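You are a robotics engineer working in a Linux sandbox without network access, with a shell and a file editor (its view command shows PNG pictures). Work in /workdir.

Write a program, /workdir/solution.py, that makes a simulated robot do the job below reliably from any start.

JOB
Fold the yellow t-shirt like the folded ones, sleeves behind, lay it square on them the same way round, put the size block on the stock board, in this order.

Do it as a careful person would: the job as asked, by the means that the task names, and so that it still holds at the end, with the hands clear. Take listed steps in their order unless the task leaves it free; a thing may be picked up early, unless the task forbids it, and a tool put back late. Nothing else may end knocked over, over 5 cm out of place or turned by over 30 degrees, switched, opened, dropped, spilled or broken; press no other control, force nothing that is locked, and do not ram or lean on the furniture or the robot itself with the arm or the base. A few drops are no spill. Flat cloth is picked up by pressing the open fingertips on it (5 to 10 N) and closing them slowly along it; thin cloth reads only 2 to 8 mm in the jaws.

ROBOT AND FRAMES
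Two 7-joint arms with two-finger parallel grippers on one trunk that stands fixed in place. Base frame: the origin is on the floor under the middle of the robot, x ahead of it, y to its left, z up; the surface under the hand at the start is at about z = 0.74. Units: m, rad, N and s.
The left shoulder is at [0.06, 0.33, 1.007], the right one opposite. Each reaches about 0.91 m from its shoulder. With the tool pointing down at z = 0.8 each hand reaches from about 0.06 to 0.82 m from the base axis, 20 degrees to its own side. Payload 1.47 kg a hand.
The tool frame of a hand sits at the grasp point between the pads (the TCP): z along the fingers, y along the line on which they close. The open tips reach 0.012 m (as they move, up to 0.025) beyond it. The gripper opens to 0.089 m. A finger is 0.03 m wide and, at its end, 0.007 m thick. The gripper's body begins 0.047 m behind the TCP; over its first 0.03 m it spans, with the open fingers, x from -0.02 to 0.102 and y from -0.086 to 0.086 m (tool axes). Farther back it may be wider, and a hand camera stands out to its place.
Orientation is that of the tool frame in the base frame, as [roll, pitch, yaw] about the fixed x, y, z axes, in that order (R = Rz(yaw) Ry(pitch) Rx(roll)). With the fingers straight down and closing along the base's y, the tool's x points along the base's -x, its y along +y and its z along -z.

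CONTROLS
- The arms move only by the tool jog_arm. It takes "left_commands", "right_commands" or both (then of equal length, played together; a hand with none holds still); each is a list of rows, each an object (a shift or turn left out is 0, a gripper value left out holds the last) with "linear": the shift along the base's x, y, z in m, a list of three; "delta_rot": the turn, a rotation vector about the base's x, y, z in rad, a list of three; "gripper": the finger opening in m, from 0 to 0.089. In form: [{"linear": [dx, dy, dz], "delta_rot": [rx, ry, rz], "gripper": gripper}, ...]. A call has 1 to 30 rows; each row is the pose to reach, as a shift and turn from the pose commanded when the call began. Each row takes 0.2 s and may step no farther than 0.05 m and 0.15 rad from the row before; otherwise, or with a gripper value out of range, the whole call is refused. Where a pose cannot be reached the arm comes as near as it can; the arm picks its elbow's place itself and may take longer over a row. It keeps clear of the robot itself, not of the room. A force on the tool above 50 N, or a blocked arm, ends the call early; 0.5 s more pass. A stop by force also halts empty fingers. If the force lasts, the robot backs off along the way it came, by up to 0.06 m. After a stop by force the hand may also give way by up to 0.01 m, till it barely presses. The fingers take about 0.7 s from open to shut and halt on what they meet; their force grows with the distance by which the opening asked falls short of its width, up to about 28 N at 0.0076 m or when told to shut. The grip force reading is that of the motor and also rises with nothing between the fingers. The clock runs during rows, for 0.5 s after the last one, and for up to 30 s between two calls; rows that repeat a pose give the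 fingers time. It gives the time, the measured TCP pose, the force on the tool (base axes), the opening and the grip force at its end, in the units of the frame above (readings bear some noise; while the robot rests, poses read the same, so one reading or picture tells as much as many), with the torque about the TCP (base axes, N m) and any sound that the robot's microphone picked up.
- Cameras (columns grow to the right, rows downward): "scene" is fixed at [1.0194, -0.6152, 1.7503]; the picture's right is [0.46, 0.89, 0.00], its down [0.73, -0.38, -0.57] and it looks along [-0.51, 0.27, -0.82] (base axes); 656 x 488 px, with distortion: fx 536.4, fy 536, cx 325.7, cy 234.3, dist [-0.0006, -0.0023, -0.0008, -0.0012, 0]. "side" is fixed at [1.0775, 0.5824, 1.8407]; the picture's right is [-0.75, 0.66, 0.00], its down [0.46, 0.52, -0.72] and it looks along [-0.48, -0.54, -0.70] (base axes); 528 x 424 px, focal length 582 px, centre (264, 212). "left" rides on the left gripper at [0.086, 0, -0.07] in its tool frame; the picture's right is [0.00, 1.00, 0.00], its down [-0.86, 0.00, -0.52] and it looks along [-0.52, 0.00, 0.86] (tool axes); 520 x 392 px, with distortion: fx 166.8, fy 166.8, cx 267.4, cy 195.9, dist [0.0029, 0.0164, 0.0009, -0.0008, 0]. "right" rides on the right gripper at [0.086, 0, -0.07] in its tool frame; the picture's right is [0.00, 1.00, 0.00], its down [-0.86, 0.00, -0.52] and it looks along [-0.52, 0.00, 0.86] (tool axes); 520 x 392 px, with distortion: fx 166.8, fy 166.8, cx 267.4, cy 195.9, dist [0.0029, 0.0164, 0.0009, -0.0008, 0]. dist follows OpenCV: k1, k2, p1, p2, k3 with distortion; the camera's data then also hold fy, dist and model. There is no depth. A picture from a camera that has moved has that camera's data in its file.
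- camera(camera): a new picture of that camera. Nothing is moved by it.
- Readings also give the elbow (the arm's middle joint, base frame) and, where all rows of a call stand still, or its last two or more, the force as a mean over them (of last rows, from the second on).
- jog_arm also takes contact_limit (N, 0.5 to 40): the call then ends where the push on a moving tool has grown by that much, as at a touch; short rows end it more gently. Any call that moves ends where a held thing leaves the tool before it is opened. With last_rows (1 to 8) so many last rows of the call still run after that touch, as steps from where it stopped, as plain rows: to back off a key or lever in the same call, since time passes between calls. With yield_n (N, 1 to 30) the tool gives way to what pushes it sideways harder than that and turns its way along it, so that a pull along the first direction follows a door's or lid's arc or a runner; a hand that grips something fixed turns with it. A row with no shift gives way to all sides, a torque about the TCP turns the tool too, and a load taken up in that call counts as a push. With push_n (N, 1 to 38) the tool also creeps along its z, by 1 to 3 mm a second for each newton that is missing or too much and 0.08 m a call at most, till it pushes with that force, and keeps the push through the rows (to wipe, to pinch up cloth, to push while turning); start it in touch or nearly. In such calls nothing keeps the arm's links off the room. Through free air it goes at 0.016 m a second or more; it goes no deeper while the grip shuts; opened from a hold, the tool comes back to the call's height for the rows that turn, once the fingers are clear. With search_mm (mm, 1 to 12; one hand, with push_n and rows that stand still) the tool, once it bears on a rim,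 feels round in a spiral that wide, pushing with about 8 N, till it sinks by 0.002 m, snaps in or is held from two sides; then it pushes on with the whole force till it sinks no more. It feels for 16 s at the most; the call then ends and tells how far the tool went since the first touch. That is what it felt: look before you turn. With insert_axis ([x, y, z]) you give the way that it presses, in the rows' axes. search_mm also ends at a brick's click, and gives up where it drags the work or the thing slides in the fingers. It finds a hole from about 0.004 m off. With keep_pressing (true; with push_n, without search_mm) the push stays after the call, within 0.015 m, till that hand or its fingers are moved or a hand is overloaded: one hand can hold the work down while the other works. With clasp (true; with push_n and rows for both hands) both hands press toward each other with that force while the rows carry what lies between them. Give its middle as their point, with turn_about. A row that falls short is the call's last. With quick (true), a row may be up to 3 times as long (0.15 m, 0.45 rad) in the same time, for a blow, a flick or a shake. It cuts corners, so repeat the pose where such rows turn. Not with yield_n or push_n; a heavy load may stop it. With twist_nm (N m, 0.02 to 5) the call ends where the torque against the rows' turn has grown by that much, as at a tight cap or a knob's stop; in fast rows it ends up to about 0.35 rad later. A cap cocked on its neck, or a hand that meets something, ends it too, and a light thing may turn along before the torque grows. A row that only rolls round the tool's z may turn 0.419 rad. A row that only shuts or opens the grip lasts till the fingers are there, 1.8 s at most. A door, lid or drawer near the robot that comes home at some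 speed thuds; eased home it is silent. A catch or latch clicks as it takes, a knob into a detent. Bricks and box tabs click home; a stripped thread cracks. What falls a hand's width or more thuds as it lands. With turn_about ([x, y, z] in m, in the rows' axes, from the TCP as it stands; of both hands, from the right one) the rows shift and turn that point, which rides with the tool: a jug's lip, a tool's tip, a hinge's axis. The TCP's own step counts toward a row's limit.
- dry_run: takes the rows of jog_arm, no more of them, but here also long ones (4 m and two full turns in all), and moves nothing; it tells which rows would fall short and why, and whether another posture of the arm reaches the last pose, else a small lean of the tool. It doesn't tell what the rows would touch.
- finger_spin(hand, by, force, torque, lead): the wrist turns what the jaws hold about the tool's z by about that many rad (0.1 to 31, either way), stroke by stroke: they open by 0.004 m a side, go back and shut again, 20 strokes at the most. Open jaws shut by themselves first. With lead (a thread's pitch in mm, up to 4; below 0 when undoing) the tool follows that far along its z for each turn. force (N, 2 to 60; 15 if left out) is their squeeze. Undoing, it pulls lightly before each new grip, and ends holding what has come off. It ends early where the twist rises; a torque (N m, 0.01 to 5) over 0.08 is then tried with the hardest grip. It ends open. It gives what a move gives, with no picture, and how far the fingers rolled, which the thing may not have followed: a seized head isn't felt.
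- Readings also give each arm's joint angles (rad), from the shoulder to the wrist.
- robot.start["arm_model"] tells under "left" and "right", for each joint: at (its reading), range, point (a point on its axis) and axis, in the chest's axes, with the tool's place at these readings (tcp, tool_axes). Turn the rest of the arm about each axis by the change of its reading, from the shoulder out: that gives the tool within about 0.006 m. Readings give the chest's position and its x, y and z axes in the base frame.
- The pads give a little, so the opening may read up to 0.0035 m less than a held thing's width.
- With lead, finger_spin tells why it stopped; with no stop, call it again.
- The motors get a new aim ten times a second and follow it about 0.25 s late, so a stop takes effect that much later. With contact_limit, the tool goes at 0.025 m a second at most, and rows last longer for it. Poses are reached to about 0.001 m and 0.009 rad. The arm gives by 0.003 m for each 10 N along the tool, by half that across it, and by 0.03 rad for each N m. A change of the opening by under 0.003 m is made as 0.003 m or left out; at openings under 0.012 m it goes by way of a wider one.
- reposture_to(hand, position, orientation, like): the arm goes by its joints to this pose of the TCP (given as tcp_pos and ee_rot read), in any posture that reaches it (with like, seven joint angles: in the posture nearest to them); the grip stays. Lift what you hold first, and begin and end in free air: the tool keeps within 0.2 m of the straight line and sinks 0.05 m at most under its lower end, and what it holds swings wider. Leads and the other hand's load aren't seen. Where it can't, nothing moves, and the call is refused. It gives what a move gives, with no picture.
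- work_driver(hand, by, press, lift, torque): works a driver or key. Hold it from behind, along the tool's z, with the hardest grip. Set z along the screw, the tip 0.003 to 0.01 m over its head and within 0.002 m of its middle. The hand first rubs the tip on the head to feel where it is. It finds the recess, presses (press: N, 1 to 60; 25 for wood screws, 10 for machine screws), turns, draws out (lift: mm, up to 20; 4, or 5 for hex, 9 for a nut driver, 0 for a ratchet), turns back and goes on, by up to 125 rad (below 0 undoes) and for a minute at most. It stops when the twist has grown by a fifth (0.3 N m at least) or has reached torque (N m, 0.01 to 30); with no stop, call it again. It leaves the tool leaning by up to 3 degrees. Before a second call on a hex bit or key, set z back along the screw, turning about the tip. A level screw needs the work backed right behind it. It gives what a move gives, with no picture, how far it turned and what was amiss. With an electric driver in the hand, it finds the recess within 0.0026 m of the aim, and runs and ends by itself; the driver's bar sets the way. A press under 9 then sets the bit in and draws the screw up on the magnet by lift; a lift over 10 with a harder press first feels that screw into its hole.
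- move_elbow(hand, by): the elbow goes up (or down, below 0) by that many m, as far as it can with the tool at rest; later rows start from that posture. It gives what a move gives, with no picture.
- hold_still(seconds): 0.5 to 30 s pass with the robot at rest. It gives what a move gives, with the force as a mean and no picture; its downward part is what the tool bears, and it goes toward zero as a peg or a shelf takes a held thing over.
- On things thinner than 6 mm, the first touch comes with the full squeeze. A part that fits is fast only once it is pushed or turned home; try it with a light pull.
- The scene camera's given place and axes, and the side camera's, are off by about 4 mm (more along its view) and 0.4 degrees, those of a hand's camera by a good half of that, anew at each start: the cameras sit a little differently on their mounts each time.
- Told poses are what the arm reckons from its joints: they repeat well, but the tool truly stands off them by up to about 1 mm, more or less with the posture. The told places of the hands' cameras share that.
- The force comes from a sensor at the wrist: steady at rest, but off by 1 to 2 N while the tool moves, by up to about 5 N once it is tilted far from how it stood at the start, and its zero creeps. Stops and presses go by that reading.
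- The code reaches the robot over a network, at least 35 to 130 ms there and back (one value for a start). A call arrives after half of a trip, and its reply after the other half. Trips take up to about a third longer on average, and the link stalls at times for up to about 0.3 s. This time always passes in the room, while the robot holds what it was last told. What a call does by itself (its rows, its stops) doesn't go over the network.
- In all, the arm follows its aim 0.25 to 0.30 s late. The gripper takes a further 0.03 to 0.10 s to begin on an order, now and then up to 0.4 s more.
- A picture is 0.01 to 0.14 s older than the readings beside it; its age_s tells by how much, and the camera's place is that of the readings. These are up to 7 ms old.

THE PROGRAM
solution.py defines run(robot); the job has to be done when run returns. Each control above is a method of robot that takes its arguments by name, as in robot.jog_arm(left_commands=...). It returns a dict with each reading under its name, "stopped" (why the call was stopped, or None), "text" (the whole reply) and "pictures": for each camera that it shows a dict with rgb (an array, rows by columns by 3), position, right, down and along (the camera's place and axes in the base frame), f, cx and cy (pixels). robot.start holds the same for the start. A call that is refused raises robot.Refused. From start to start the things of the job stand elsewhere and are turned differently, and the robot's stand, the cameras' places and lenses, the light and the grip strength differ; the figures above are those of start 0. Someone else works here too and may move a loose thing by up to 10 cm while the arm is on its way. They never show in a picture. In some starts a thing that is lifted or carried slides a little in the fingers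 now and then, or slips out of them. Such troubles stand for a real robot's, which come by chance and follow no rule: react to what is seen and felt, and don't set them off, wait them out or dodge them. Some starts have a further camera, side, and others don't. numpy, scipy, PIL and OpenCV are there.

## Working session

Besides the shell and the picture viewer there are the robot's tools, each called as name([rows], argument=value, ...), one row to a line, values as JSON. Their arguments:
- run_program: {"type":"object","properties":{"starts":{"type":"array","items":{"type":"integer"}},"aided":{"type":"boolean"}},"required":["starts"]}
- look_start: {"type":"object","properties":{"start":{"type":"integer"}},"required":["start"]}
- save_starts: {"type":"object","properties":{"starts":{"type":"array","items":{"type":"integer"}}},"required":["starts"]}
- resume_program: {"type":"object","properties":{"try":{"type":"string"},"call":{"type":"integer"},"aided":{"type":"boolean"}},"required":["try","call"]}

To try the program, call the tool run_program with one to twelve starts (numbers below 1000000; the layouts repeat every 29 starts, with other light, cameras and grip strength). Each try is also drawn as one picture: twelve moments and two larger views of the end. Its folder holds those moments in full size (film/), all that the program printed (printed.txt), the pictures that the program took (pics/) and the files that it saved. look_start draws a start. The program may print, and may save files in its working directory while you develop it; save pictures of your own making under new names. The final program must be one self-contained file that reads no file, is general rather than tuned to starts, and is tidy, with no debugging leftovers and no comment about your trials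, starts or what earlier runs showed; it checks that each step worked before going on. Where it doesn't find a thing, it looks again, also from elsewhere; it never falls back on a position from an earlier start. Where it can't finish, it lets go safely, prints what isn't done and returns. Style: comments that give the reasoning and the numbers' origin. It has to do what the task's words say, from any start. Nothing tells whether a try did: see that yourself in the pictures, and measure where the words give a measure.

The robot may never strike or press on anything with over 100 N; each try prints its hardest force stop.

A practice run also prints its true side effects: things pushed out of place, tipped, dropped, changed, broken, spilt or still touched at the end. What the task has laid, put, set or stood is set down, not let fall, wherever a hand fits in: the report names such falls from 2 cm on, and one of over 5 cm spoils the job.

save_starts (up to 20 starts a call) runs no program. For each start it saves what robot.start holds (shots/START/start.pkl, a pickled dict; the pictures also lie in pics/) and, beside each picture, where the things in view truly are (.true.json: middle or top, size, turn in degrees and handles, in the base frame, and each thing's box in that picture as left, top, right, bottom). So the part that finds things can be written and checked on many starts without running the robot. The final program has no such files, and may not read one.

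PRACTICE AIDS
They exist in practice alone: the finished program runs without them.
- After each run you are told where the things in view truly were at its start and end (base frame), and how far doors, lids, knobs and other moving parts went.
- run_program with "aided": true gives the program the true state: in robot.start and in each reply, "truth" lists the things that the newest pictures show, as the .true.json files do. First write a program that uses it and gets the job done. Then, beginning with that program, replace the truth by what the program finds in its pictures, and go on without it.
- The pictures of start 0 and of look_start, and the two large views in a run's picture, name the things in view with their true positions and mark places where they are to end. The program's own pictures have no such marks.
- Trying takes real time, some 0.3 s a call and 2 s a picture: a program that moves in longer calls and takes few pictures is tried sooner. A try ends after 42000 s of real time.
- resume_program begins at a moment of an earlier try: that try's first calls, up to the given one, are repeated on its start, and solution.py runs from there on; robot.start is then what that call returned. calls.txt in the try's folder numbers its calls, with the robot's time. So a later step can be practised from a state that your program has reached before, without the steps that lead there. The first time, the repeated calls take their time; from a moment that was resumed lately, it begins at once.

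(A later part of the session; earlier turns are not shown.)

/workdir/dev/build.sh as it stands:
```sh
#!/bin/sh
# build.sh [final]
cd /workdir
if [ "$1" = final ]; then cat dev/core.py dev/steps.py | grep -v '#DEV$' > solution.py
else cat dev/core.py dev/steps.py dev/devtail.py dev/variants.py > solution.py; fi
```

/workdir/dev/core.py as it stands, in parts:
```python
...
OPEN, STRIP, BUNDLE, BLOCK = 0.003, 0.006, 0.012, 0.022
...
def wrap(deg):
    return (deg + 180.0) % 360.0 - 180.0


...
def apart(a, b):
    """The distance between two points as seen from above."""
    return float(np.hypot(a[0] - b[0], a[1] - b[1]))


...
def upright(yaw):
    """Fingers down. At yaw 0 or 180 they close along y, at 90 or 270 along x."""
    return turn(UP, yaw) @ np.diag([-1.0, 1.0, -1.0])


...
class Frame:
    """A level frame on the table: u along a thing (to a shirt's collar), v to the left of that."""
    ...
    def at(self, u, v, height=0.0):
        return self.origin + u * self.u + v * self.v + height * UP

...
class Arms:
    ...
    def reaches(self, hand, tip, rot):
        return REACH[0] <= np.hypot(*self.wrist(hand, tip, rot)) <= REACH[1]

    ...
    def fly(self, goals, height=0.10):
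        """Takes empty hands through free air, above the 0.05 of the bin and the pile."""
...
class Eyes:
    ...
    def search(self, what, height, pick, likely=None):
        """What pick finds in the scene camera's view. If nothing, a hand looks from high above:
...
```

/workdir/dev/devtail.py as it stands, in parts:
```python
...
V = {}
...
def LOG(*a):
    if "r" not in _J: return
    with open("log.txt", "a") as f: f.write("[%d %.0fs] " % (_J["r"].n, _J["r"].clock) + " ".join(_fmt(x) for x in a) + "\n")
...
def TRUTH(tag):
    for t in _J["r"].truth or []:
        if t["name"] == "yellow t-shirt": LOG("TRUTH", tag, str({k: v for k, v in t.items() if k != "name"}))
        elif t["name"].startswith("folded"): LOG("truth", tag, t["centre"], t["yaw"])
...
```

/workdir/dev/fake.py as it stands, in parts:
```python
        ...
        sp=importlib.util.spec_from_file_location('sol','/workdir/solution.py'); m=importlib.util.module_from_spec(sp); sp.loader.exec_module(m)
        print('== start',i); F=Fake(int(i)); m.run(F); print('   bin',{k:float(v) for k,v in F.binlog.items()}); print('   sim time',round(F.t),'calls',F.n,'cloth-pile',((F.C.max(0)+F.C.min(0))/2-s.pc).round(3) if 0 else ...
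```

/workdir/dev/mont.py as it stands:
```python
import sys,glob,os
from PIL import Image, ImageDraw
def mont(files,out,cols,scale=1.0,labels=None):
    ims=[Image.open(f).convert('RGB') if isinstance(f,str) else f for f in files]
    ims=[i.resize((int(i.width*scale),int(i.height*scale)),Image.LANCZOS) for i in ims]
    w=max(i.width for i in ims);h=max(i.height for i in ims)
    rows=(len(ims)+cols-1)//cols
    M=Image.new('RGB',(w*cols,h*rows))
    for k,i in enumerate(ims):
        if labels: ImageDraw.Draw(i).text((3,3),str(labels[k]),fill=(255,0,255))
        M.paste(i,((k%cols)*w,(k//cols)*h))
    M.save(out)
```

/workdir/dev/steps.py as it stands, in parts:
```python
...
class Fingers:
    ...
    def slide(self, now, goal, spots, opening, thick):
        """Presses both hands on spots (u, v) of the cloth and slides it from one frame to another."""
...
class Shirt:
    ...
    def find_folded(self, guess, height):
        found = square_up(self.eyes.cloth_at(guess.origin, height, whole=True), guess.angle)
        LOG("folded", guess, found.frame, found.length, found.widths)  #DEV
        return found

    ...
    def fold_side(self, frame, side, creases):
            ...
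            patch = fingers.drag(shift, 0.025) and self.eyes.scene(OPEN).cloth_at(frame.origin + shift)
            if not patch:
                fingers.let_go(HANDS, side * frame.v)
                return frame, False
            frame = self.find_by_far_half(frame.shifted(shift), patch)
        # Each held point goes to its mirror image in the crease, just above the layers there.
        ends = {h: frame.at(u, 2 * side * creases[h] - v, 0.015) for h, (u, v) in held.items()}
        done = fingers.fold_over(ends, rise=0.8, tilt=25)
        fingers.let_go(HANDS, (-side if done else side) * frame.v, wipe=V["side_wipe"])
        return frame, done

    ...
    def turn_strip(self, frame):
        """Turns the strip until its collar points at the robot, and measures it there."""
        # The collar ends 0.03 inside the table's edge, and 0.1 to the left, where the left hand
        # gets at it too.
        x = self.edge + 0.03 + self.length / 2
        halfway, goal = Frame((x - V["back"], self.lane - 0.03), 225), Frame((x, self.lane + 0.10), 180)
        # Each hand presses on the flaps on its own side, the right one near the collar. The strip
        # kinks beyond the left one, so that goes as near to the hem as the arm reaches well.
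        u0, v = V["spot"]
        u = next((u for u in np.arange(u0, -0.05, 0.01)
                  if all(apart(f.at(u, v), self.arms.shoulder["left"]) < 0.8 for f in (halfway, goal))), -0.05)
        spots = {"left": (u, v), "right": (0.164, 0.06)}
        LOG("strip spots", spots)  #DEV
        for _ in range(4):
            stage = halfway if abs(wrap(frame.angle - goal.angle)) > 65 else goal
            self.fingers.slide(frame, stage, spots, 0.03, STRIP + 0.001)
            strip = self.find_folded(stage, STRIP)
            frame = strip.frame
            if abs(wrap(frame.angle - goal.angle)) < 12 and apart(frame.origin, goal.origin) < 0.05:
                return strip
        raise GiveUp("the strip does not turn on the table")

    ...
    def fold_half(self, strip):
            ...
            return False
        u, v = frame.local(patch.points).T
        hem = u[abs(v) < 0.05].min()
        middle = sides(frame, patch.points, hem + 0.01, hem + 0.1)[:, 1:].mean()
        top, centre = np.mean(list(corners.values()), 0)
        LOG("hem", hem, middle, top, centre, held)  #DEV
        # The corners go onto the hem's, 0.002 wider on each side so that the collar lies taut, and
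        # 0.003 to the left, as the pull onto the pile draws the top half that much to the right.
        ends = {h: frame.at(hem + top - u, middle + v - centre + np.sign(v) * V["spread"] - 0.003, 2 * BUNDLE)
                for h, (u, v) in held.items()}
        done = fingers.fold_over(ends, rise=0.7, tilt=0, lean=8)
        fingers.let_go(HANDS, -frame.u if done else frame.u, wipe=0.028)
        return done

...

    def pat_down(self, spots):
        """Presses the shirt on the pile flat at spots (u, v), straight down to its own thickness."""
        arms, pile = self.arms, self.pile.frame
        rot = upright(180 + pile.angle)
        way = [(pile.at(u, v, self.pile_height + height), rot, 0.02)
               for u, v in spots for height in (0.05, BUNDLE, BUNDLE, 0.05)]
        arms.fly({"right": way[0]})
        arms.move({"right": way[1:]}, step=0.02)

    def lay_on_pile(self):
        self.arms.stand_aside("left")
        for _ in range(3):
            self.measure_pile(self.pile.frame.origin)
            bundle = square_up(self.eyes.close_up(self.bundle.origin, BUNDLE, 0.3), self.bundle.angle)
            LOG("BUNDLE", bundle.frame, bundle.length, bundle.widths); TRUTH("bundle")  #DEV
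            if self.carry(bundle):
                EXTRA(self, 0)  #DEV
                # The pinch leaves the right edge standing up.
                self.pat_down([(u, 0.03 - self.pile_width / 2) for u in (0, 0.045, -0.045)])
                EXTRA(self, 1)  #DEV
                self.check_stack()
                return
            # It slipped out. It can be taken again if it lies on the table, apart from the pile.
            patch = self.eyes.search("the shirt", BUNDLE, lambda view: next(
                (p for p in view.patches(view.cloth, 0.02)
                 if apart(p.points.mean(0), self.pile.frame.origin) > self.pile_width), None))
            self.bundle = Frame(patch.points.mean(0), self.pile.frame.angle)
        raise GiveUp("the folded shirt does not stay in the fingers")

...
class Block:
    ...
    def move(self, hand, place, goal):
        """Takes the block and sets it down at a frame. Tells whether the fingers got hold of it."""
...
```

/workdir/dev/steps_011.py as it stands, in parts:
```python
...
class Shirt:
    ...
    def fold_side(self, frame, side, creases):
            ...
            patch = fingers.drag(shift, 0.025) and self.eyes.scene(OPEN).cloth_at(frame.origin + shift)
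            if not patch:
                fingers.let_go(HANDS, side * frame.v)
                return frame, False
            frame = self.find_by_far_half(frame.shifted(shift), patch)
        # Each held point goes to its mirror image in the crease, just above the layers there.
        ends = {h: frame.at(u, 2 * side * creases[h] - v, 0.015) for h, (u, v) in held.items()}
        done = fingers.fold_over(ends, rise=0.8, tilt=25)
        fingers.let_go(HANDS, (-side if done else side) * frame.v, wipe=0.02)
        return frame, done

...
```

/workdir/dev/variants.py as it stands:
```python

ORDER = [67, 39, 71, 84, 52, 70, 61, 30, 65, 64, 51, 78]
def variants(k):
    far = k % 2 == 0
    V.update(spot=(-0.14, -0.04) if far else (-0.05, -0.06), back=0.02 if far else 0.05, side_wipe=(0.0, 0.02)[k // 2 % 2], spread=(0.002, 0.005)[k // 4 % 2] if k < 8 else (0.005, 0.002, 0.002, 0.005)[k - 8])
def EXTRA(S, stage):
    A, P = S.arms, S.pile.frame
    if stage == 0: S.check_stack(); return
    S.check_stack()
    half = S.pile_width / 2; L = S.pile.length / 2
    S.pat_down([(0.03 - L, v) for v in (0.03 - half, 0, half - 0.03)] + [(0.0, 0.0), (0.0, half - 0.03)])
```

```bash
cd /workdir; S="67 39 71 84 52 70 61 30 65 64 51 78"; for s in $S; do echo "== $s $(head -1 runs/012_start$s/log.txt | cut -d' ' -f4-)"; grep -h "STOP\|ASTRAY\|SEARCH\|REPOST\|Trace\|BUNDLE\|ON PILE" runs/012_start$s/log.txt | grep -v "STOP the touch\|contact" | cut -c1-170; grep -h "TRUTH" runs/012_start$s/log.txt | sed "s/.*'top_z': \([0-9.]*\).*/\1/" | tr '\n' ' '; echo; cat runs/012_start$s/printed.txt | head -3; done; K=-1 python3 dev/onpile.py 012 $S
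```

```text
== 67 9 {'spot': (-0.14, -0.04), 'back': 0.02, 'side_wipe': 0.0, 'spread': 0.002}
[5 4s] REPOSTURE right None
[9 14s] STOP stopped in row 18 (right hand): the force on the tool changed by as much as was asked; the commanded pose now 
[16 25s] ASTRAY left [0.609,-0.146,0.798] [0.606,-0.144,0.787] []
[72 123s] BUNDLE F(0.519,-0.168,-2.5) 0.201 [0.193,0.191,0.188,0.185,0.185,0.184,0.184,0.184,0.183,0.182,0.182,0.183]
[80 139s] ON PILE [0.006,-0.001] 4.191 0.216 [0.189,0.186,0.185,0.184,0.182,0.184,0.185,0.185,0.185,0.187,0.188,0.189]
[84 149s] ON PILE [0.006,-0.002] 3.851 0.216 [0.189,0.186,0.185,0.185,0.183,0.184,0.185,0.187,0.187,0.189,0.19,0.189]
[89 162s] ON PILE [0.005,-0.002] 3.899 0.217 [0.189,0.186,0.184,0.185,0.184,0.185,0.183,0.186,0.188,0.191,0.19,0.189]
[102 184s] STOP stopped in row 5 (right hand): the force on the tool changed by as much as was asked; the commanded pose now l
0.789 0.823 0.818 0.814 0.814 
== 39 10 {'spot': (-0.05, -0.06), 'back': 0.05, 'side_wipe': 0.0, 'spread': 0.002}
[5 4s] REPOSTURE right None
[9 14s] STOP stopped in row 18 (right hand): the force on the tool changed by as much as was asked; the commanded pose now 
[72 123s] BUNDLE F(0.536,-0.257,-1.7) 0.205 [0.179,0.179,0.178,0.176,0.178,0.178,0.179,0.178,0.178,0.178,0.177,0.176]
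[80 141s] ON PILE [0.005,0.005] 0.652 0.223 [0.18,0.177,0.177,0.177,0.179,0.179,0.181,0.183,0.183,0.181,0.181,0.18]
[84 151s] ON PILE [0.004,0.005] 0.502 0.222 [0.179,0.178,0.179,0.18,0.18,0.183,0.183,0.183,0.185,0.185,0.183,0.181]
[89 165s] ON PILE [0.004,0.005] 0.174 0.221 [0.177,0.179,0.18,0.18,0.182,0.183,0.184,0.185,0.186,0.186,0.184,0.182]
[102 186s] STOP stopped in row 6 (right hand): the force on the tool changed by as much as was asked; the commanded pose now l
0.792 0.823 0.819 0.815 0.815 
== 71 13 {'spot': (-0.14, -0.04), 'back': 0.02, 'side_wipe': 0.02, 'spread': 0.002}
[5 4s] REPOSTURE right None
[9 14s] STOP stopped in row 19 (right hand): the force on the tool changed by as much as was asked; the commanded pose now 
[44 77s] REPOSTURE right None
[74 130s] BUNDLE F(0.538,-0.158,3.2) 0.228 [0.196,0.192,0.19,0.19,0.19,0.19,0.189,0.187,0.19,0.191,0.19,0.189]
[82 147s] ON PILE [0.002,-0.004] 2.768 0.224 [0.194,0.193,0.196,0.196,0.196,0.197,0.197,0.198,0.198,0.198,0.198,0.197]
[86 156s] ON PILE [0.001,-0.004] 2.220 0.225 [0.192,0.193,0.195,0.196,0.197,0.198,0.198,0.198,0.199,0.199,0.199,0.198]
[91 170s] ON PILE [0.001,-0.004] 1.904 0.224 [0.193,0.193,0.194,0.196,0.197,0.198,0.199,0.198,0.199,0.199,0.199,0.198]
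[104 193s] STOP stopped in row 6 (right hand): the force on the tool changed by as much as was asked; the commanded pose now l
0.78 0.823 0.817 0.815 0.815 
== 84 26 {'spot': (-0.05, -0.06), 'back': 0.05, 'side_wipe': 0.02, 'spread': 0.002}
[5 4s] REPOSTURE right None
[8 12s] STOP stopped in row 18 (right hand): the force on the tool changed by as much as was asked; the commanded pose now 
[34 55s] REPOSTURE right None
[73 123s] BUNDLE F(0.531,-0.273,-1.8) 0.227 [0.193,0.189,0.188,0.188,0.189,0.189,0.19,0.19,0.188,0.187,0.188,0.188]
[81 141s] ON PILE [0.009,0.004] -2.790 0.227 [0.191,0.189,0.187,0.186,0.188,0.191,0.193,0.194,0.194,0.192,0.192,0.193]
[85 151s] ON PILE [0.008,0.003] -3.367 0.229 [0.188,0.187,0.185,0.188,0.19,0.193,0.195,0.196,0.197,0.195,0.194,0.193]
[90 165s] ON PILE [0.008,0.003] -3.266 0.228 [0.187,0.186,0.185,0.188,0.191,0.194,0.195,0.196,0.197,0.195,0.194,0.193]
[103 187s] STOP stopped in row 5 (right hand): the force on the tool changed by as much as was asked; the commanded pose now l
0.779 0.823 0.818 0.816 0.816 
== 52 23 {'spot': (-0.14, -0.04), 'back': 0.02, 'side_wipe': 0.0, 'spread': 0.005}
[5 4s] REPOSTURE right None
[9 13s] STOP stopped in row 19 (right hand): the force on the tool changed by as much as was asked; the commanded pose now 
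[50 81s] REPOSTURE right None
[80 131s] BUNDLE F(0.529,-0.158,-0.1) 0.213 [0.197,0.196,0.192,0.193,0.193,0.193,0.193,0.192,0.191,0.188,0.191,0.195]
[88 148s] ON PILE [0.005,0.001] -0.580 0.221 [0.194,0.196,0.196,0.194,0.195,0.196,0.195,0.195,0.196,0.195,0.197,0.198]
[92 157s] ON PILE [0.005,0.0] -1.359 0.224 [0.194,0.195,0.195,0.195,0.197,0.198,0.199,0.199,0.197,0.197,0.199,0.199]
[97 171s] ON PILE [0.005,0.001] -1.051 0.223 [0.193,0.195,0.195,0.195,0.196,0.197,0.198,0.198,0.197,0.197,0.199,0.199]
[110 191s] STOP stopped in row 2 (right hand): the force on the tool changed by as much as was asked; the commanded pose now l
0.799 0.827 0.817 0.817 0.817 
== 70 12 {'spot': (-0.05, -0.06), 'back': 0.05, 'side_wipe': 0.0, 'spread': 0.005}
[5 4s] REPOSTURE right None
[9 13s] STOP stopped in row 19 (right hand): the force on the tool changed by as much as was asked; the commanded pose now 
[16 25s] ASTRAY left [0.62,-0.159,0.798] [0.617,-0.157,0.787] []
[44 74s] REPOSTURE right None
[74 125s] BUNDLE F(0.554,-0.146,-1.1) 0.217 [0.192,0.189,0.187,0.187,0.187,0.188,0.187,0.187,0.187,0.188,0.19,0.192]
[82 143s] ON PILE [0.005,-0.001] -3.356 0.219 [0.189,0.19,0.192,0.194,0.194,0.193,0.193,0.194,0.194,0.195,0.198,0.2]
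[86 153s] ON PILE [0.006,-0.001] -3.735 0.220 [0.19,0.188,0.19,0.191,0.192,0.192,0.195,0.195,0.196,0.196,0.199,0.201]
[91 167s] ON PILE [0.006,-0.001] -3.732 0.220 [0.187,0.188,0.19,0.192,0.194,0.193,0.194,0.195,0.195,0.197,0.199,0.201]
[104 189s] STOP stopped in row 6 (right hand): the force on the tool changed by as much as was asked; the commanded pose now l
0.772 0.829 0.819 0.817 0.817 
== 61 3 {'spot': (-0.14, -0.04), 'back': 0.02, 'side_wipe': 0.02, 'spread': 0.005}
[5 4s] REPOSTURE right None
[9 13s] STOP stopped in row 19 (right hand): the force on the tool changed by as much as was asked; the commanded pose now 
[78 132s] BUNDLE F(0.528,-0.149,3.7) 0.216 [0.195,0.193,0.188,0.189,0.19,0.191,0.19,0.19,0.191,0.19,0.191,0.194]
[86 150s] ON PILE [0.004,0.002] 1.688 0.219 [0.191,0.19,0.19,0.19,0.191,0.189,0.191,0.192,0.194,0.197,0.199,0.201]
[90 159s] ON PILE [0.003,0.001] 1.494 0.218 [0.191,0.189,0.189,0.191,0.192,0.192,0.193,0.193,0.195,0.198,0.201,0.202]
[95 173s] ON PILE [0.003,0.002] 1.086 0.221 [0.189,0.189,0.188,0.191,0.192,0.192,0.191,0.192,0.193,0.197,0.2,0.203]
[108 196s] STOP stopped in row 6 (right hand): the force on the tool changed by as much as was asked; the commanded pose now l
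0.783 0.828 0.82 0.817 0.817 
== 30 1 {'spot': (-0.05, -0.06), 'back': 0.05, 'side_wipe': 0.02, 'spread': 0.005}
[5 4s] REPOSTURE right None
[9 14s] STOP stopped in row 19 (right hand): the force on the tool changed by as much as was asked; the commanded pose now 
[16 29s] ASTRAY left [0.646,-0.094,0.798] [0.643,-0.093,0.787] []
[72 123s] BUNDLE F(0.556,-0.111,0.1) 0.218 [0.193,0.192,0.189,0.184,0.185,0.184,0.183,0.184,0.183,0.183,0.183,0.187]
[80 142s] ON PILE [0.001,0.002] 0.910 0.221 [0.193,0.191,0.187,0.187,0.186,0.185,0.186,0.188,0.189,0.19,0.19,0.193]
[84 151s] ON PILE [0.002,0.001] 0.233 0.222 [0.193,0.189,0.187,0.187,0.188,0.188,0.19,0.191,0.193,0.194,0.193,0.194]
[89 165s] ON PILE [0.001,0.001] 0.639 0.224 [0.19,0.187,0.186,0.187,0.187,0.188,0.189,0.191,0.193,0.194,0.194,0.195]
[102 187s] STOP stopped in row 6 (right hand): the force on the tool changed by as much as was asked; the commanded pose now l
0.773 0.827 0.82 0.82 0.82 
== 65 7 {'spot': (-0.14, -0.04), 'back': 0.02, 'side_wipe': 0.0, 'spread': 0.005}
[4 2s] REPOSTURE right None
[8 12s] STOP stopped in row 18 (right hand): the force on the tool changed by as much as was asked; the commanded pose now 
[71 119s] BUNDLE F(0.533,-0.165,0.3) 0.219 [0.196,0.191,0.189,0.187,0.186,0.186,0.184,0.183,0.182,0.182,0.183,0.182]
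[79 138s] ON PILE [0.002,0.001] 2.267 0.224 [0.193,0.191,0.188,0.187,0.186,0.185,0.184,0.183,0.182,0.182,0.183,0.186]
[83 148s] ON PILE [0.002,-0.001] 1.145 0.225 [0.192,0.189,0.188,0.187,0.188,0.188,0.188,0.187,0.186,0.187,0.188,0.189]
[88 162s] ON PILE [0.002,0.001] 2.236 0.222 [0.186,0.188,0.187,0.188,0.188,0.189,0.189,0.189,0.188,0.187,0.188,0.19]
[101 184s] STOP stopped in row 6 (right hand): the force on the tool changed by as much as was asked; the commanded pose now l
0.781 0.828 0.821 0.821 0.821 
== 64 6 {'spot': (-0.05, -0.06), 'back': 0.05, 'side_wipe': 0.0, 'spread': 0.002}
[5 4s] REPOSTURE right None
[9 14s] STOP stopped in row 19 (right hand): the force on the tool changed by as much as was asked; the commanded pose now 
[72 124s] BUNDLE F(0.557,-0.111,-1.2) 0.223 [0.185,0.182,0.181,0.181,0.18,0.18,0.18,0.179,0.177,0.178,0.179,0.179]
[80 143s] ON PILE [0.003,0.001] -0.786 0.224 [0.183,0.183,0.185,0.186,0.185,0.184,0.184,0.184,0.186,0.186,0.186,0.186]
[84 152s] ON PILE [0.003,0.001] -0.843 0.225 [0.182,0.183,0.184,0.185,0.184,0.184,0.185,0.185,0.186,0.187,0.187,0.185]
[89 165s] ON PILE [0.002,0.002] -1.060 0.225 [0.183,0.183,0.184,0.185,0.184,0.183,0.183,0.185,0.186,0.187,0.187,0.185]
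[102 190s] STOP stopped in row 5 (right hand): the force on the tool changed by as much as was asked; the commanded pose now l
0.774 0.825 0.818 0.816 0.816 
== 51 22 {'spot': (-0.14, -0.04), 'back': 0.02, 'side_wipe': 0.02, 'spread': 0.002}
[4 3s] REPOSTURE right None
[8 12s] STOP stopped in row 18 (right hand): the force on the tool changed by as much as was asked; the commanded pose now 
[71 116s] BUNDLE F(0.535,-0.164,0.1) 0.217 [0.192,0.189,0.187,0.183,0.184,0.182,0.183,0.182,0.181,0.181,0.18,0.183]
[79 132s] ON PILE [-0.001,0.001] 4.233 0.221 [0.188,0.187,0.187,0.186,0.185,0.184,0.185,0.186,0.187,0.19,0.19,0.191]
[83 140s] ON PILE [-0.001,0.001] 4.064 0.221 [0.187,0.186,0.185,0.185,0.185,0.187,0.188,0.189,0.189,0.19,0.19,0.19]
[88 155s] ON PILE [-0.002,0.001] 3.874 0.221 [0.188,0.187,0.185,0.185,0.185,0.186,0.188,0.189,0.189,0.19,0.191,0.19]
[101 175s] STOP stopped in row 5 (right hand): the force on the tool changed by as much as was asked; the commanded pose now l
0.78 0.823 0.818 0.815 0.815 
== 78 20 {'spot': (-0.05, -0.06), 'back': 0.05, 'side_wipe': 0.02, 'spread': 0.005}
[5 4s] REPOSTURE right None
[9 13s] STOP stopped in row 19 (right hand): the force on the tool changed by as much as was asked; the commanded pose now 
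[44 72s] REPOSTURE right None
[74 124s] BUNDLE F(0.535,-0.237,-4.7) 0.217 [0.194,0.193,0.19,0.189,0.189,0.189,0.187,0.187,0.187,0.187,0.188,0.192]
[82 143s] ON PILE [-0.001,0.0] -0.006 0.218 [0.192,0.192,0.19,0.192,0.19,0.19,0.191,0.193,0.194,0.194,0.197,0.198]
[86 152s] ON PILE [-0.001,-0.0] -0.689 0.219 [0.191,0.19,0.19,0.193,0.192,0.193,0.193,0.195,0.195,0.196,0.199,0.201]
[91 166s] ON PILE [-0.0,-0.0] -0.818 0.220 [0.19,0.19,0.189,0.194,0.194,0.194,0.195,0.196,0.196,0.196,0.199,0.202]
[104 185s] STOP stopped in row 6 (right hand): the force on the tool changed by as much as was asked; the commanded pose now l
0.777 0.83 0.824 0.824 0.824 
```

View /workdir/dev/m2.png

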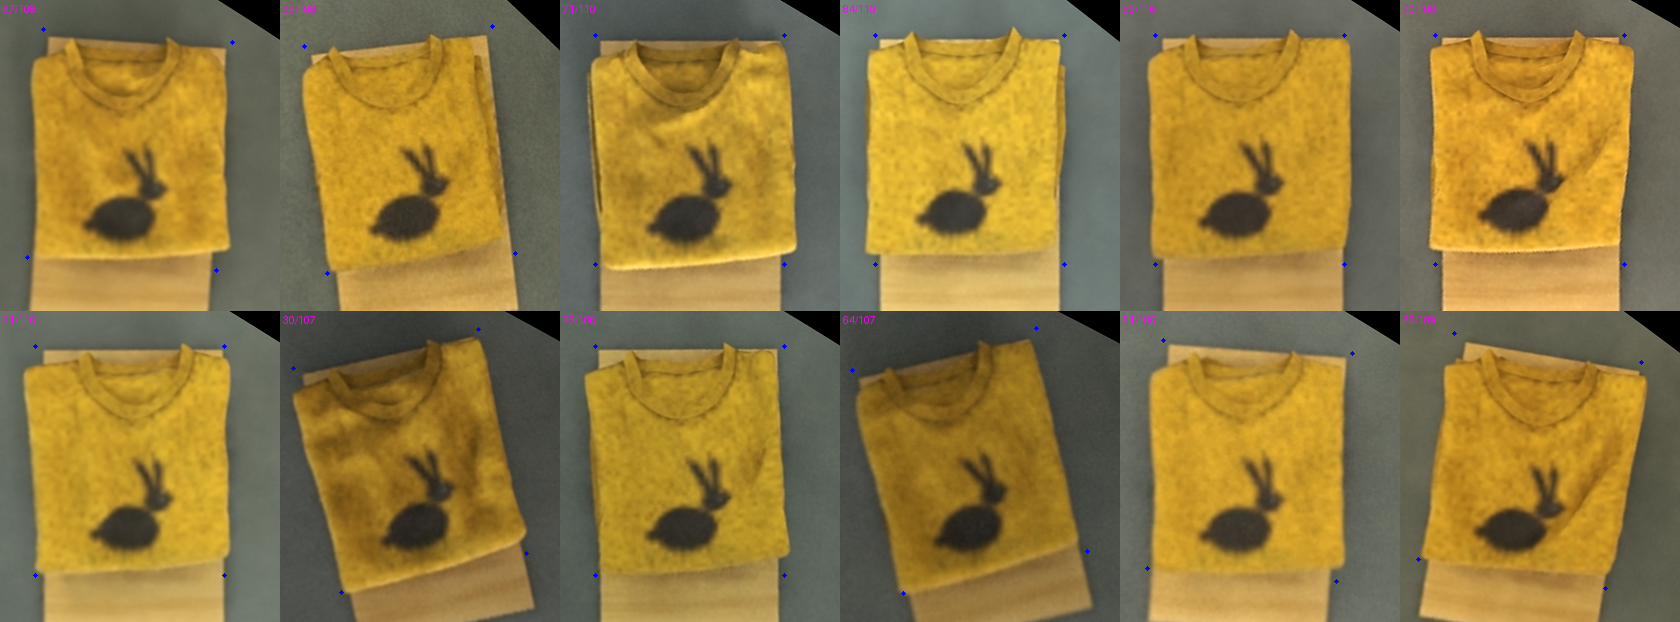

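```bash
cd /workdir; cat > dev/sleeve.py <<'E'
"""sleeve.py RUN start...: own corners relative to the centre at each TRUTH line"""
import sys,re,ast,numpy as np
for st in sys.argv[2:]:
    out=[]
    for l in open(f'/workdir/runs/{sys.argv[1]}_start{st}/log.txt'):
        m=re.search(r'TRUTH (.*?) (\{.*)',l)
        if m:
            t=ast.literal_eval(m.group(2)); c=np.array(t['centre']); o=np.array(t['own_corners'])
            out.append('%s top %.3f '%(m.group(1)[:6],t['top_z'])+' '.join('(%d,%d,%d)'%(*np.round((p[:2]-c[:2])*1000),round(p[2]*1000)) for p in o))
    print(st,' | '.join([out[0],out[-1]]))
E
S="67 39 71 84 52 70 61 30 65 64 51 78"; python3 dev/sleeve.py 012 $S; echo; python3 dev/sleeve.py 011 68 44 84 46 63 30 35 54 45 57 41 29; BUNDLE=1 python3 dev/onpile.py 012 $S; cp dev/m2.png dev/m3.png; cat dev/strips.py | head -20;  python3 dev/strips.py 012 0,2 $S
```

```text
67 bundle top 0.789 (98,20,751) (96,-35,756) (31,40,750) (16,-39,756) | end top 0.814 (98,30,797) (96,-33,792) (30,42,797) (20,-38,803)
39 bundle top 0.792 (97,25,751) (92,-22,751) (19,-20,746) (22,-46,753) | end top 0.815 (90,45,797) (95,-10,796) (22,-18,791) (32,-45,800)
71 bundle top 0.780 (90,40,752) (93,-31,749) (30,47,753) (26,-41,756) | end top 0.815 (92,50,797) (91,-41,795) (33,42,796) (30,-42,800)
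84 bundle top 0.779 (94,31,749) (92,-36,751) (31,-40,751) (23,-37,764) | end top 0.816 (95,41,796) (90,-43,796) (31,-43,797) (24,-39,810)
52 bundle top 0.799 (91,14,757) (90,-24,755) (38,32,751) (31,-40,755) | end top 0.817 (88,16,802) (89,-29,796) (36,32,797) (31,-42,801)
70 bundle top 0.772 (92,15,750) (93,-35,750) (38,39,752) (33,-42,755) | end top 0.817 (89,20,796) (92,-38,796) (37,35,797) (34,-42,799)
61 bundle top 0.783 (89,28,753) (97,-23,757) (17,-76,748) (32,-24,765) | end top 0.817 (88,32,795) (94,-30,799) (17,-85,797) (35,-26,801)
30 bundle top 0.773 (87,18,750) (83,-19,755) (41,41,751) (32,-37,759) | end top 0.820 (79,42,797) (85,-5,801) (30,50,796) (40,-30,805)
65 bundle top 0.781 (92,22,756) (90,-25,750) (29,-19,752) (27,-44,755) | end top 0.821 (90,32,801) (91,-27,796) (31,-21,791) (30,-44,804)
64 bundle top 0.774 (85,16,755) (84,-24,751) (38,42,750) (32,-46,754) | end top 0.816 (76,40,801) (87,-5,796) (26,50,797) (43,-40,800)
51 bundle top 0.780 (87,21,750) (89,-29,754) (35,40,753) (25,-41,757) | end top 0.815 (88,25,797) (90,-34,793) (34,41,798) (28,-41,807)
78 bundle top 0.777 (98,15,751) (85,-33,753) (48,27,750) (26,-42,758) | end top 0.824 (97,11,797) (81,-45,797) (48,23,796) (24,-45,804)

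68 bundle top 0.779 (88,35,751) (93,-36,751) (31,-18,745) (22,-55,753) | end top 0.834 (84,52,795) (97,-27,797) (31,-9,791) (28,-50,800)
44 bundle top 0.779 (86,42,754) (88,1,752) (6,14,745) (42,-44,756) | end top 0.847 (88,39,798) (87,-10,798) (4,27,791) (34,-52,803)
84 bundle top 0.781 (95,24,750) (91,-37,753) (41,47,751) (20,-49,756) | end top 0.851 (90,46,796) (91,-27,795) (35,58,799) (21,-47,800)
46 bundle top 0.779 (93,37,750) (94,-22,756) (28,-11,745) (24,-36,752) | end top 0.817 (95,55,797) (95,-22,805) (30,-8,792) (26,-41,799)
63 bundle top 0.776 (93,26,750) (96,-38,750) (36,44,754) (22,-46,755) | end top 0.823 (87,43,796) (99,-31,795) (29,49,796) (26,-44,802)
30 bundle top 0.780 (86,26,752) (87,-16,752) (26,48,753) (27,-43,753) | end top 0.822 (79,42,800) (88,-8,796) (18,51,798) (34,-44,800)
35 bundle top 0.778 (99,46,751) (92,-29,755) (19,49,752) (24,-45,757) | end top 0.841 (75,90,797) (98,-3,798) (6,56,797) (36,-37,800)
54 bundle top 0.776 (94,27,752) (90,-25,749) (38,51,750) (30,-45,753) | end top 0.831 (90,40,797) (90,-29,796) (35,54,796) (31,-47,800)
45 bundle top 0.789 (91,24,751) (94,-31,756) (36,40,750) (21,-40,757) | end top 0.843 (72,68,795) (96,2,795) (19,57,796) (34,-31,800)
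57 bundle top 0.786 (96,28,750) (98,-33,756) (43,24,748) (30,-38,758) | end top 0.824 (86,51,797) (105,-14,796) (35,34,795) (40,-33,803)
41 bundle top 0.772 (90,31,750) (88,-32,749) (34,45,749) (26,-43,757) | end top 0.821 (89,43,796) (90,-34,796) (34,46,796) (28,-44,800)
29 bundle top 0.779 (98,22,755) (100,-39,755) (25,4,745) (17,-47,756) | end top 0.825 (100,23,797) (97,-46,796) (26,2,791) (15,-49,803)
"""strips.py RUN tag[,tag] start...: scene top views at the pictures that precede log lines (tag:n = n-th line with tag) -> dev/m2.png"""
import sys,glob,os,re; sys.path.insert(0,'/workdir/dev')
from mont import mont
from geo import *
from PIL import Image
run=sys.argv[1]; ims=[];labs=[]; res=float(os.environ.get('RES',0.0015))
for k in eval(sys.argv[2]+','):
  for st in sys.argv[3:]:
    d=f'/workdir/runs/{run}_start{st}'; L=[l for l in open(d+'/log.txt') if '] folded F' in l]; l=L[k]; n=int(l[1:].split()[0])
    calls=[c for c in open(d+'/calls.txt').read().split('\n')[:n] if 'camera' in c]
    fs=sorted(glob.glob(d+'/pics/*.png')); fs=[f for f in fs if not os.path.basename(f).startswith('000')]; f=fs[len(calls)-1]
    x,y,a=eval(l.split()[4][1:]); c=loadpic(f); im=Image.fromarray(ortho(c,0.747,x-0.3,x+0.3,y-0.3,y+0.3,res)).rotate(-a,Image.BICUBIC); w=im.width
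    ims.append(im.crop((int(w/2-0.115/res),int(w/2-0.24/res),int(w/2+0.115/res),int(w/2+0.24/res)))); labs.append(f'{st} {k}')
mont(ims,'/workdir/dev/m2.png',12,labels=labs)
```

View /workdir/dev/m3.png

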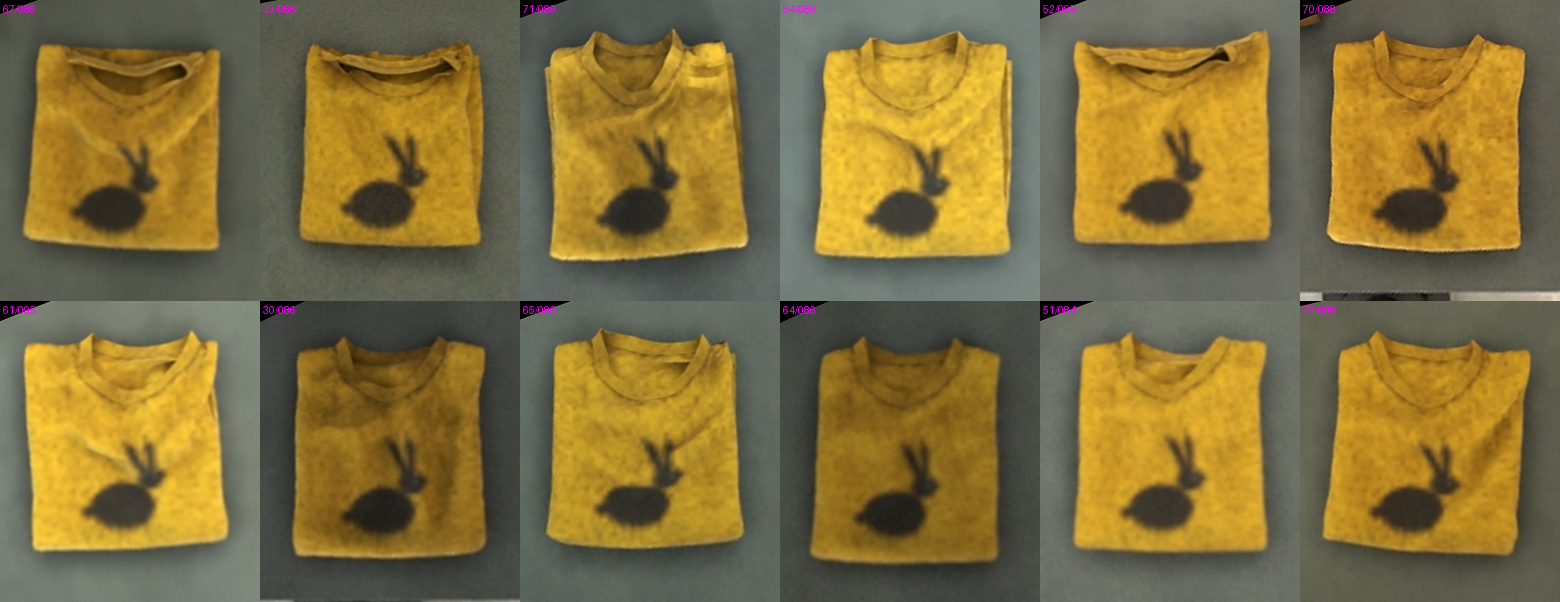

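View /workdir/dev/m2.png

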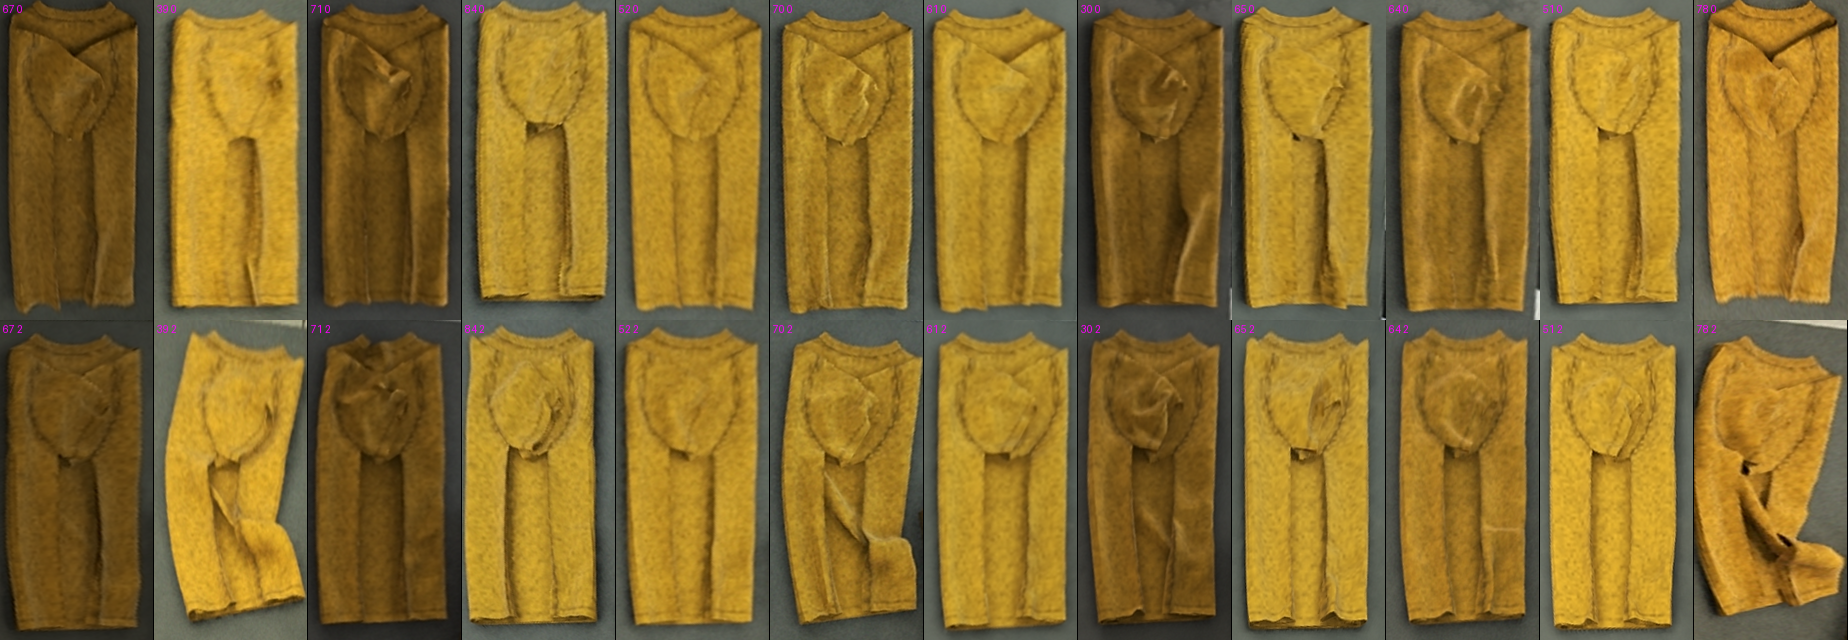

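```bash
cd /workdir; for s in 52 61; do grep -v "match\|TRUTH\|truth" runs/012_start$s/log.txt | sed -n '6,24p' | cut -c1-170; echo; done; grep -h "pinched\|laid\|block gripped" runs/012_start*/log.txt | sed 's/.*\] \(pinched\|laid\|block gripped\).* w\([0-9.]*\) r.* w\([0-9.]*\)/\1 \2 \3/' | awk '{printf "%s %s %s | ", substr($1,1,2),$(NF-1),$NF} /block/{print ""}'; python3 dev/strips.py 012 1 67 39 71 84 52 70 61 30 65 64 51 78
```

```text
[12 16s] pile F(0.611,-0.680,1.5) 0.223 0.182
[12 16s] stroke 1 [250.0,45.0] 0.309
[18 27s] stroke 1 [225.0,45.0] 0.000
[24 39s] stroke 1 [225.0,45.0] 0.000
[32 51s] hover left [-1.489,-10.71] [-0.548,1.82]
[33 51s] hover right [1.639,0.958] [0.989,0.484]
[35 54s] pinched l [0.494,-0.097,0.742] F[-1, -1, 6] w0.0034 r [0.4,-0.392,0.742] F[0, 0, 4] w0.0034
[38 60s] folded over l [0.429,-0.09,0.754] F[0, 0, 1] w0.0034 r [0.491,-0.397,0.755] F[0, 1, 0] w0.0030
[41 65s] near crease [0.089,0.105] [0.09,0.092,0.094,0.096,0.096,0.098,0.098,0.098,0.098,0.098,0.098,0.098]
[43 68s] hover left [1.249,1.408] [2.032,1.433]
[44 68s] hover right [2.379,-1.284] [2.329,-0.223]
[46 72s] pinched l [0.612,-0.087,0.742] F[1, 0, 6] w0.0072 r [0.706,-0.399,0.742] F[0, 0, 5] w0.0023
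[47 75s] folded over l [0.516,-0.086,0.749] F[0, 0, 0] w0.0034 r [0.458,-0.397,0.75] F[0, 0, 0] w0.0023
[50 81s] REPOSTURE right None
[52 83s] folded F(0.476,-0.290,269.9) F(0.480,-0.285,271.4) 0.452 [0.18,0.182,0.186,0.188,0.19,0.192,0.194,0.196,0.197,0.197,0.199,0.198]
[52 83s] strip spots {'left': '[-0.12,-0.04]', 'right': '[0.164,0.06]'}
[58 95s] folded F(0.576,-0.287,225.0) F(0.571,-0.284,226.9) 0.447 [0.181,0.184,0.186,0.187,0.189,0.191,0.194,0.196,0.197,0.198,0.2,0.2]
[64 106s] folded F(0.596,-0.157,180.0) F(0.596,-0.159,180.3) 0.440 [0.184,0.186,0.19,0.19,0.19,0.192,0.192,0.194,0.196,0.196,0.196,0.196]
[67 108s] shoulders {'left': '[0.199,-0.095]', 'right': '[0.195,0.094]'} {'left': '[0.204,-0.091]', 'right': '[0.2,0.093]'}

[12 16s] pile F(0.616,-0.665,1.5) 0.223 0.182
[12 16s] stroke -1 [225.0,45.0] 0.000
[18 28s] stroke -1 [205.0,45.0] 0.198
[24 40s] stroke -1 [205.0,45.0] 0.198
[32 54s] hover left [-3.734,-29.814] [-5.989,-2.828]
[33 54s] hover right [3.019,-1.372] [-3.781,-6.158]
[35 58s] pinched l [0.477,-0.109,0.743] F[-1, 0, 6] w0.0036 r [0.409,-0.395,0.742] F[-2, 0, 8] w0.0020
[38 63s] folded over l [0.42,-0.081,0.755] F[0, 0, 0] w0.0036 r [0.513,-0.383,0.755] F[0, 0, 0] w0.0020
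[41 67s] near crease [0.089,0.105] [0.093,0.096,0.098,0.1,0.103,0.103,0.103,0.107,0.107,0.109,0.109,0.109]
[43 70s] hover left [-0.242,1.378] [0.427,3.229]
[44 70s] hover right [3.303,-1.112] [3.84,-1.023]
[46 75s] pinched l [0.606,-0.062,0.743] F[1, 0, 4] w0.0040 r [0.729,-0.366,0.742] F[1, 0, 4] w0.0036
[47 78s] folded over l [0.512,-0.069,0.751] F[-1, 0, 0] w0.0036 r [0.466,-0.383,0.751] F[0, 0, 0] w0.0036
[50 81s] folded F(0.488,-0.275,274.2) F(0.486,-0.269,274.4) 0.450 [0.183,0.186,0.189,0.19,0.192,0.194,0.194,0.196,0.197,0.198,0.198,0.197]
[50 81s] strip spots {'left': '[-0.13,-0.04]', 'right': '[0.164,0.06]'}
[56 92s] folded F(0.576,-0.283,225.0) F(0.574,-0.282,226.7) 0.444 [0.183,0.184,0.185,0.188,0.191,0.192,0.193,0.195,0.196,0.197,0.197,0.196]
[62 105s] folded F(0.596,-0.153,180.0) F(0.597,-0.157,181.2) 0.440 [0.186,0.188,0.187,0.189,0.19,0.191,0.192,0.191,0.191,0.191,0.191,0.191]
[65 108s] shoulders {'left': '[0.195,-0.093]', 'right': '[0.2,0.092]'} {'left': '[0.203,-0.09]', 'right': '[0.203,0.096]'}
[67 112s] pinched l [0.43,-0.092,0.746] F[-1, -1, 4] w0.0072 r [0.431,-0.236,0.745] F[-1, 1, 4] w0.0076

pi 0.0071 0.0028 | pi 0.0041 0.0024 | pi 0.0048 0.0060 | pi 0.0200 0.0084 | la 0.0200 0.0080 | bl 0.0200 0.0300 | 
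pi 0.0025 0.0025 | pi 0.0032 0.0036 | pi 0.0061 0.0068 | pi 0.0194 0.0083 | la 0.0194 0.0076 | bl 0.0194 0.0299 | 
pi 0.0034 0.0030 | pi 0.0076 0.0023 | pi 0.0072 0.0080 | pi 0.0205 0.0095 | la 0.0205 0.0087 | bl 0.0205 0.0300 | 
pi 0.0034 0.0034 | pi 0.0072 0.0023 | pi 0.0065 0.0068 | pi 0.0201 0.0080 | la 0.0201 0.0076 | bl 0.0201 0.0300 | 
pi 0.0036 0.0020 | pi 0.0040 0.0036 | pi 0.0072 0.0076 | pi 0.0200 0.0076 | la 0.0200 0.0076 | bl 0.0200 0.0500 | 
pi 0.0037 0.0032 | pi 0.0037 0.0023 | pi 0.0069 0.0080 | pi 0.0205 0.0080 | la 0.0205 0.0076 | bl 0.0205 0.0299 | 
pi 0.0035 0.0028 | pi 0.0038 0.0024 | pi 0.0049 0.0056 | pi 0.0196 0.0073 | la 0.0196 0.0066 | bl 0.0196 0.0301 | 
pi 0.0041 0.0032 | pi 0.0041 0.0028 | pi 0.0071 0.0071 | pi 0.0204 0.0097 | la 0.0204 0.0088 | bl 0.0204 0.0500 | 
pi 0.0031 0.0040 | pi 0.0028 0.0025 | pi 0.0087 0.0071 | pi 0.0205 0.0071 | la 0.0205 0.0068 | bl 0.0205 0.0499 | 
pi 0.0038 0.0032 | pi 0.0046 0.0032 | pi 0.0080 0.0059 | pi 0.0199 0.0066 | la 0.0199 0.0063 | bl 0.0199 0.0301 | 
pi 0.0040 0.0040 | pi 0.0032 0.0024 | pi 0.0076 0.0068 | pi 0.0200 0.0072 | la 0.0200 0.0068 | bl 0.0200 0.0300 | 
pi 0.0025 0.0025 | pi 0.0032 0.0025 | pi 0.0068 0.0076 | pi 0.0202 0.0083 | la 0.0202 0.0076 | bl 0.0202 0.0299 | 
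```

View /workdir/dev/m2.png

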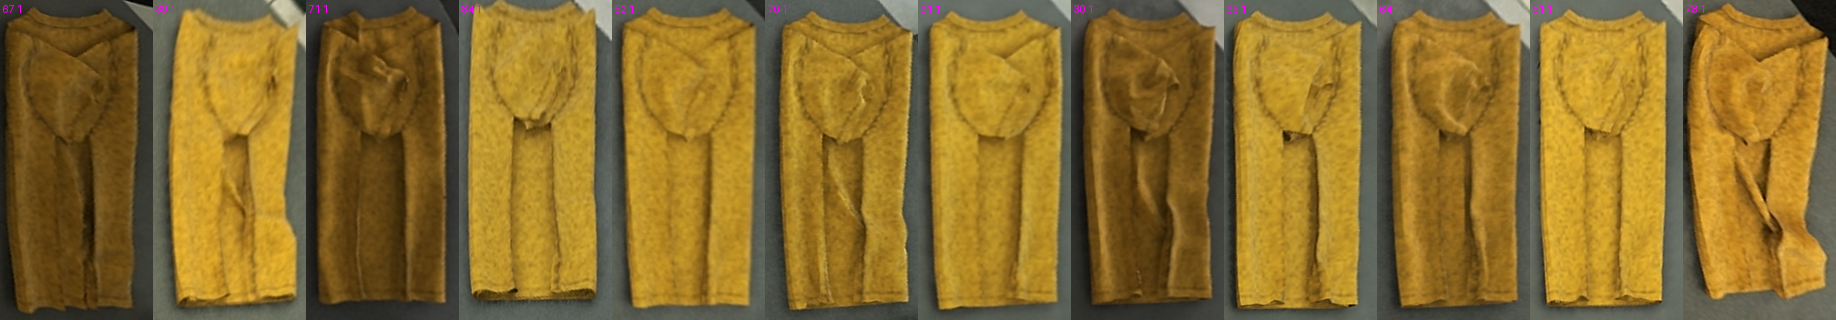

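```bash
cd /workdir; python3 - <<'E'
s=open('dev/steps.py').read()
def rep(a,b):
    global s
    assert s.count(a)==1,(s.count(a),a)
    s=s.replace(a,b)
rep('wipe=V["side_wipe"])','wipe=0.02)')
rep('np.sign(v) * V["spread"] - 0.003','np.sign(v) * 0.002 - 0.003')
a=s.index('        halfway, goal = Frame((x - V["back"]'); b=s.index('            strip = self.find_folded(stage, STRIP)')
s=s[:a]+'''        halfway, goal = Frame((x - 0.03, self.lane - 0.03), 225), Frame((x, self.lane + 0.10), 180)
        for _ in range(4):
            stage = halfway if abs(wrap(frame.angle - goal.angle)) > 65 else goal
            # Each hand presses on the flap on its own side, the right one near the collar. A long
            # free end lags and kinks, so the left one goes as near to the hem as its arm reaches.
            for u in np.linspace(-0.13, -0.05, 9):
                if all(apart(f.at(u, -0.045), self.arms.shoulder["left"]) < 0.83 for f in (frame, stage)):
                    break
            LOG("strip spot", u)  #DEV
            self.fingers.slide(frame, stage, {"left": (u, -0.045), "right": (0.164, 0.06)}, 0.03, STRIP + 0.001)
'''+s[b:]
rep('rise=0.7, tilt=0, lean=8','rise=V["rise"], tilt=0, lean=8')
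a=s.index('    def pat_down'); b=s.index('    def lay_on_pile')
s=s[:a]+'''    def pat_down(self):
        """Pats the shirt on the pile down to its own thickness, going straight down and up."""
        arms, pile = self.arms, self.pile.frame
        # The pinched edge and the fold stand up the most. The fingers stay 0.03 inside the edges.
        u, v = self.pile.length / 2 - 0.03, self.pile_width / 2 - 0.03
        spots = [(0, -v), (u / 2, -v), (-u / 2, -v), (-u, -v), (-u, 0), (-u, v), (0, 0), (0, v)]
        way = [(pile.at(*spot, self.pile_height + height), upright(180 + pile.angle), 0.02)
               for spot in spots for height in (0.05, BUNDLE, BUNDLE, 0.05)]
        arms.fly({"right": way[0]})
        arms.move({"right": way[1:]}, step=0.02)

'''+s[b:]
rep('''                EXTRA(self, 0)  #DEV
                # The pinch leaves the right edge standing up.
                self.pat_down([(u, 0.03 - self.pile_width / 2) for u in (0, 0.045, -0.045)])
                EXTRA(self, 1)  #DEV
''','''                self.pat_down()
''')
open('dev/steps.py','w').write(s)
open('dev/variants.py','w').write('''
ORDER = [39, 84, 44, 70, 78, 46, 61, 65, 67, 30, 53, 74]
def variants(k):
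    V.update(rise=(0.36, 0.52)[k % 2])
''')
E
sh dev/build.sh; for g in "0 1 2 3 4 5 6 7" "8 9 10 11 12 13 14" "15 16 17 18 19 20 22" "23 24 25 26 27 28"; do (python3 dev/fake.py $g 2>&1 | grep -v "reposture\|block left\|bin {}\|sim time" | cut -c1-200 | tr '\n' ' ' > /tmp/f_${g%% *}.txt) & done; wait; cat /tmp/f_*.txt | sed 's/== start/\n/g'; for k in 10 12 15 17 20 26; do echo $k $(grep -h "strip spot" /tmp/fake/$k/log.txt | awk '{print $NF}'); done
```

```text
 0 
 1 
 2 
 3 
 4 
 5 
 6 
 7 
 15 
 16 
 17 
 18 
 19 
 20 
 22 
 23 
 24 
 25 
 26 
 27 
 28 
 8 Not done: put the size block on the board (the size block does not get to the board). 
 9 
 10 
 11 
 12    bin {(15, 'left'): 0.018, (40, 'left'): 0.016, (41, 'left'): 0.018, (53, 'left'): 0.017, (65, 'left'): 0.012} 
 13 
 14 10 -0.130 -0.130
12 -0.130 -0.110
15 -0.130 -0.130
17 -0.130 -0.130
20 -0.130 -0.130
26 -0.130 -0.090
```

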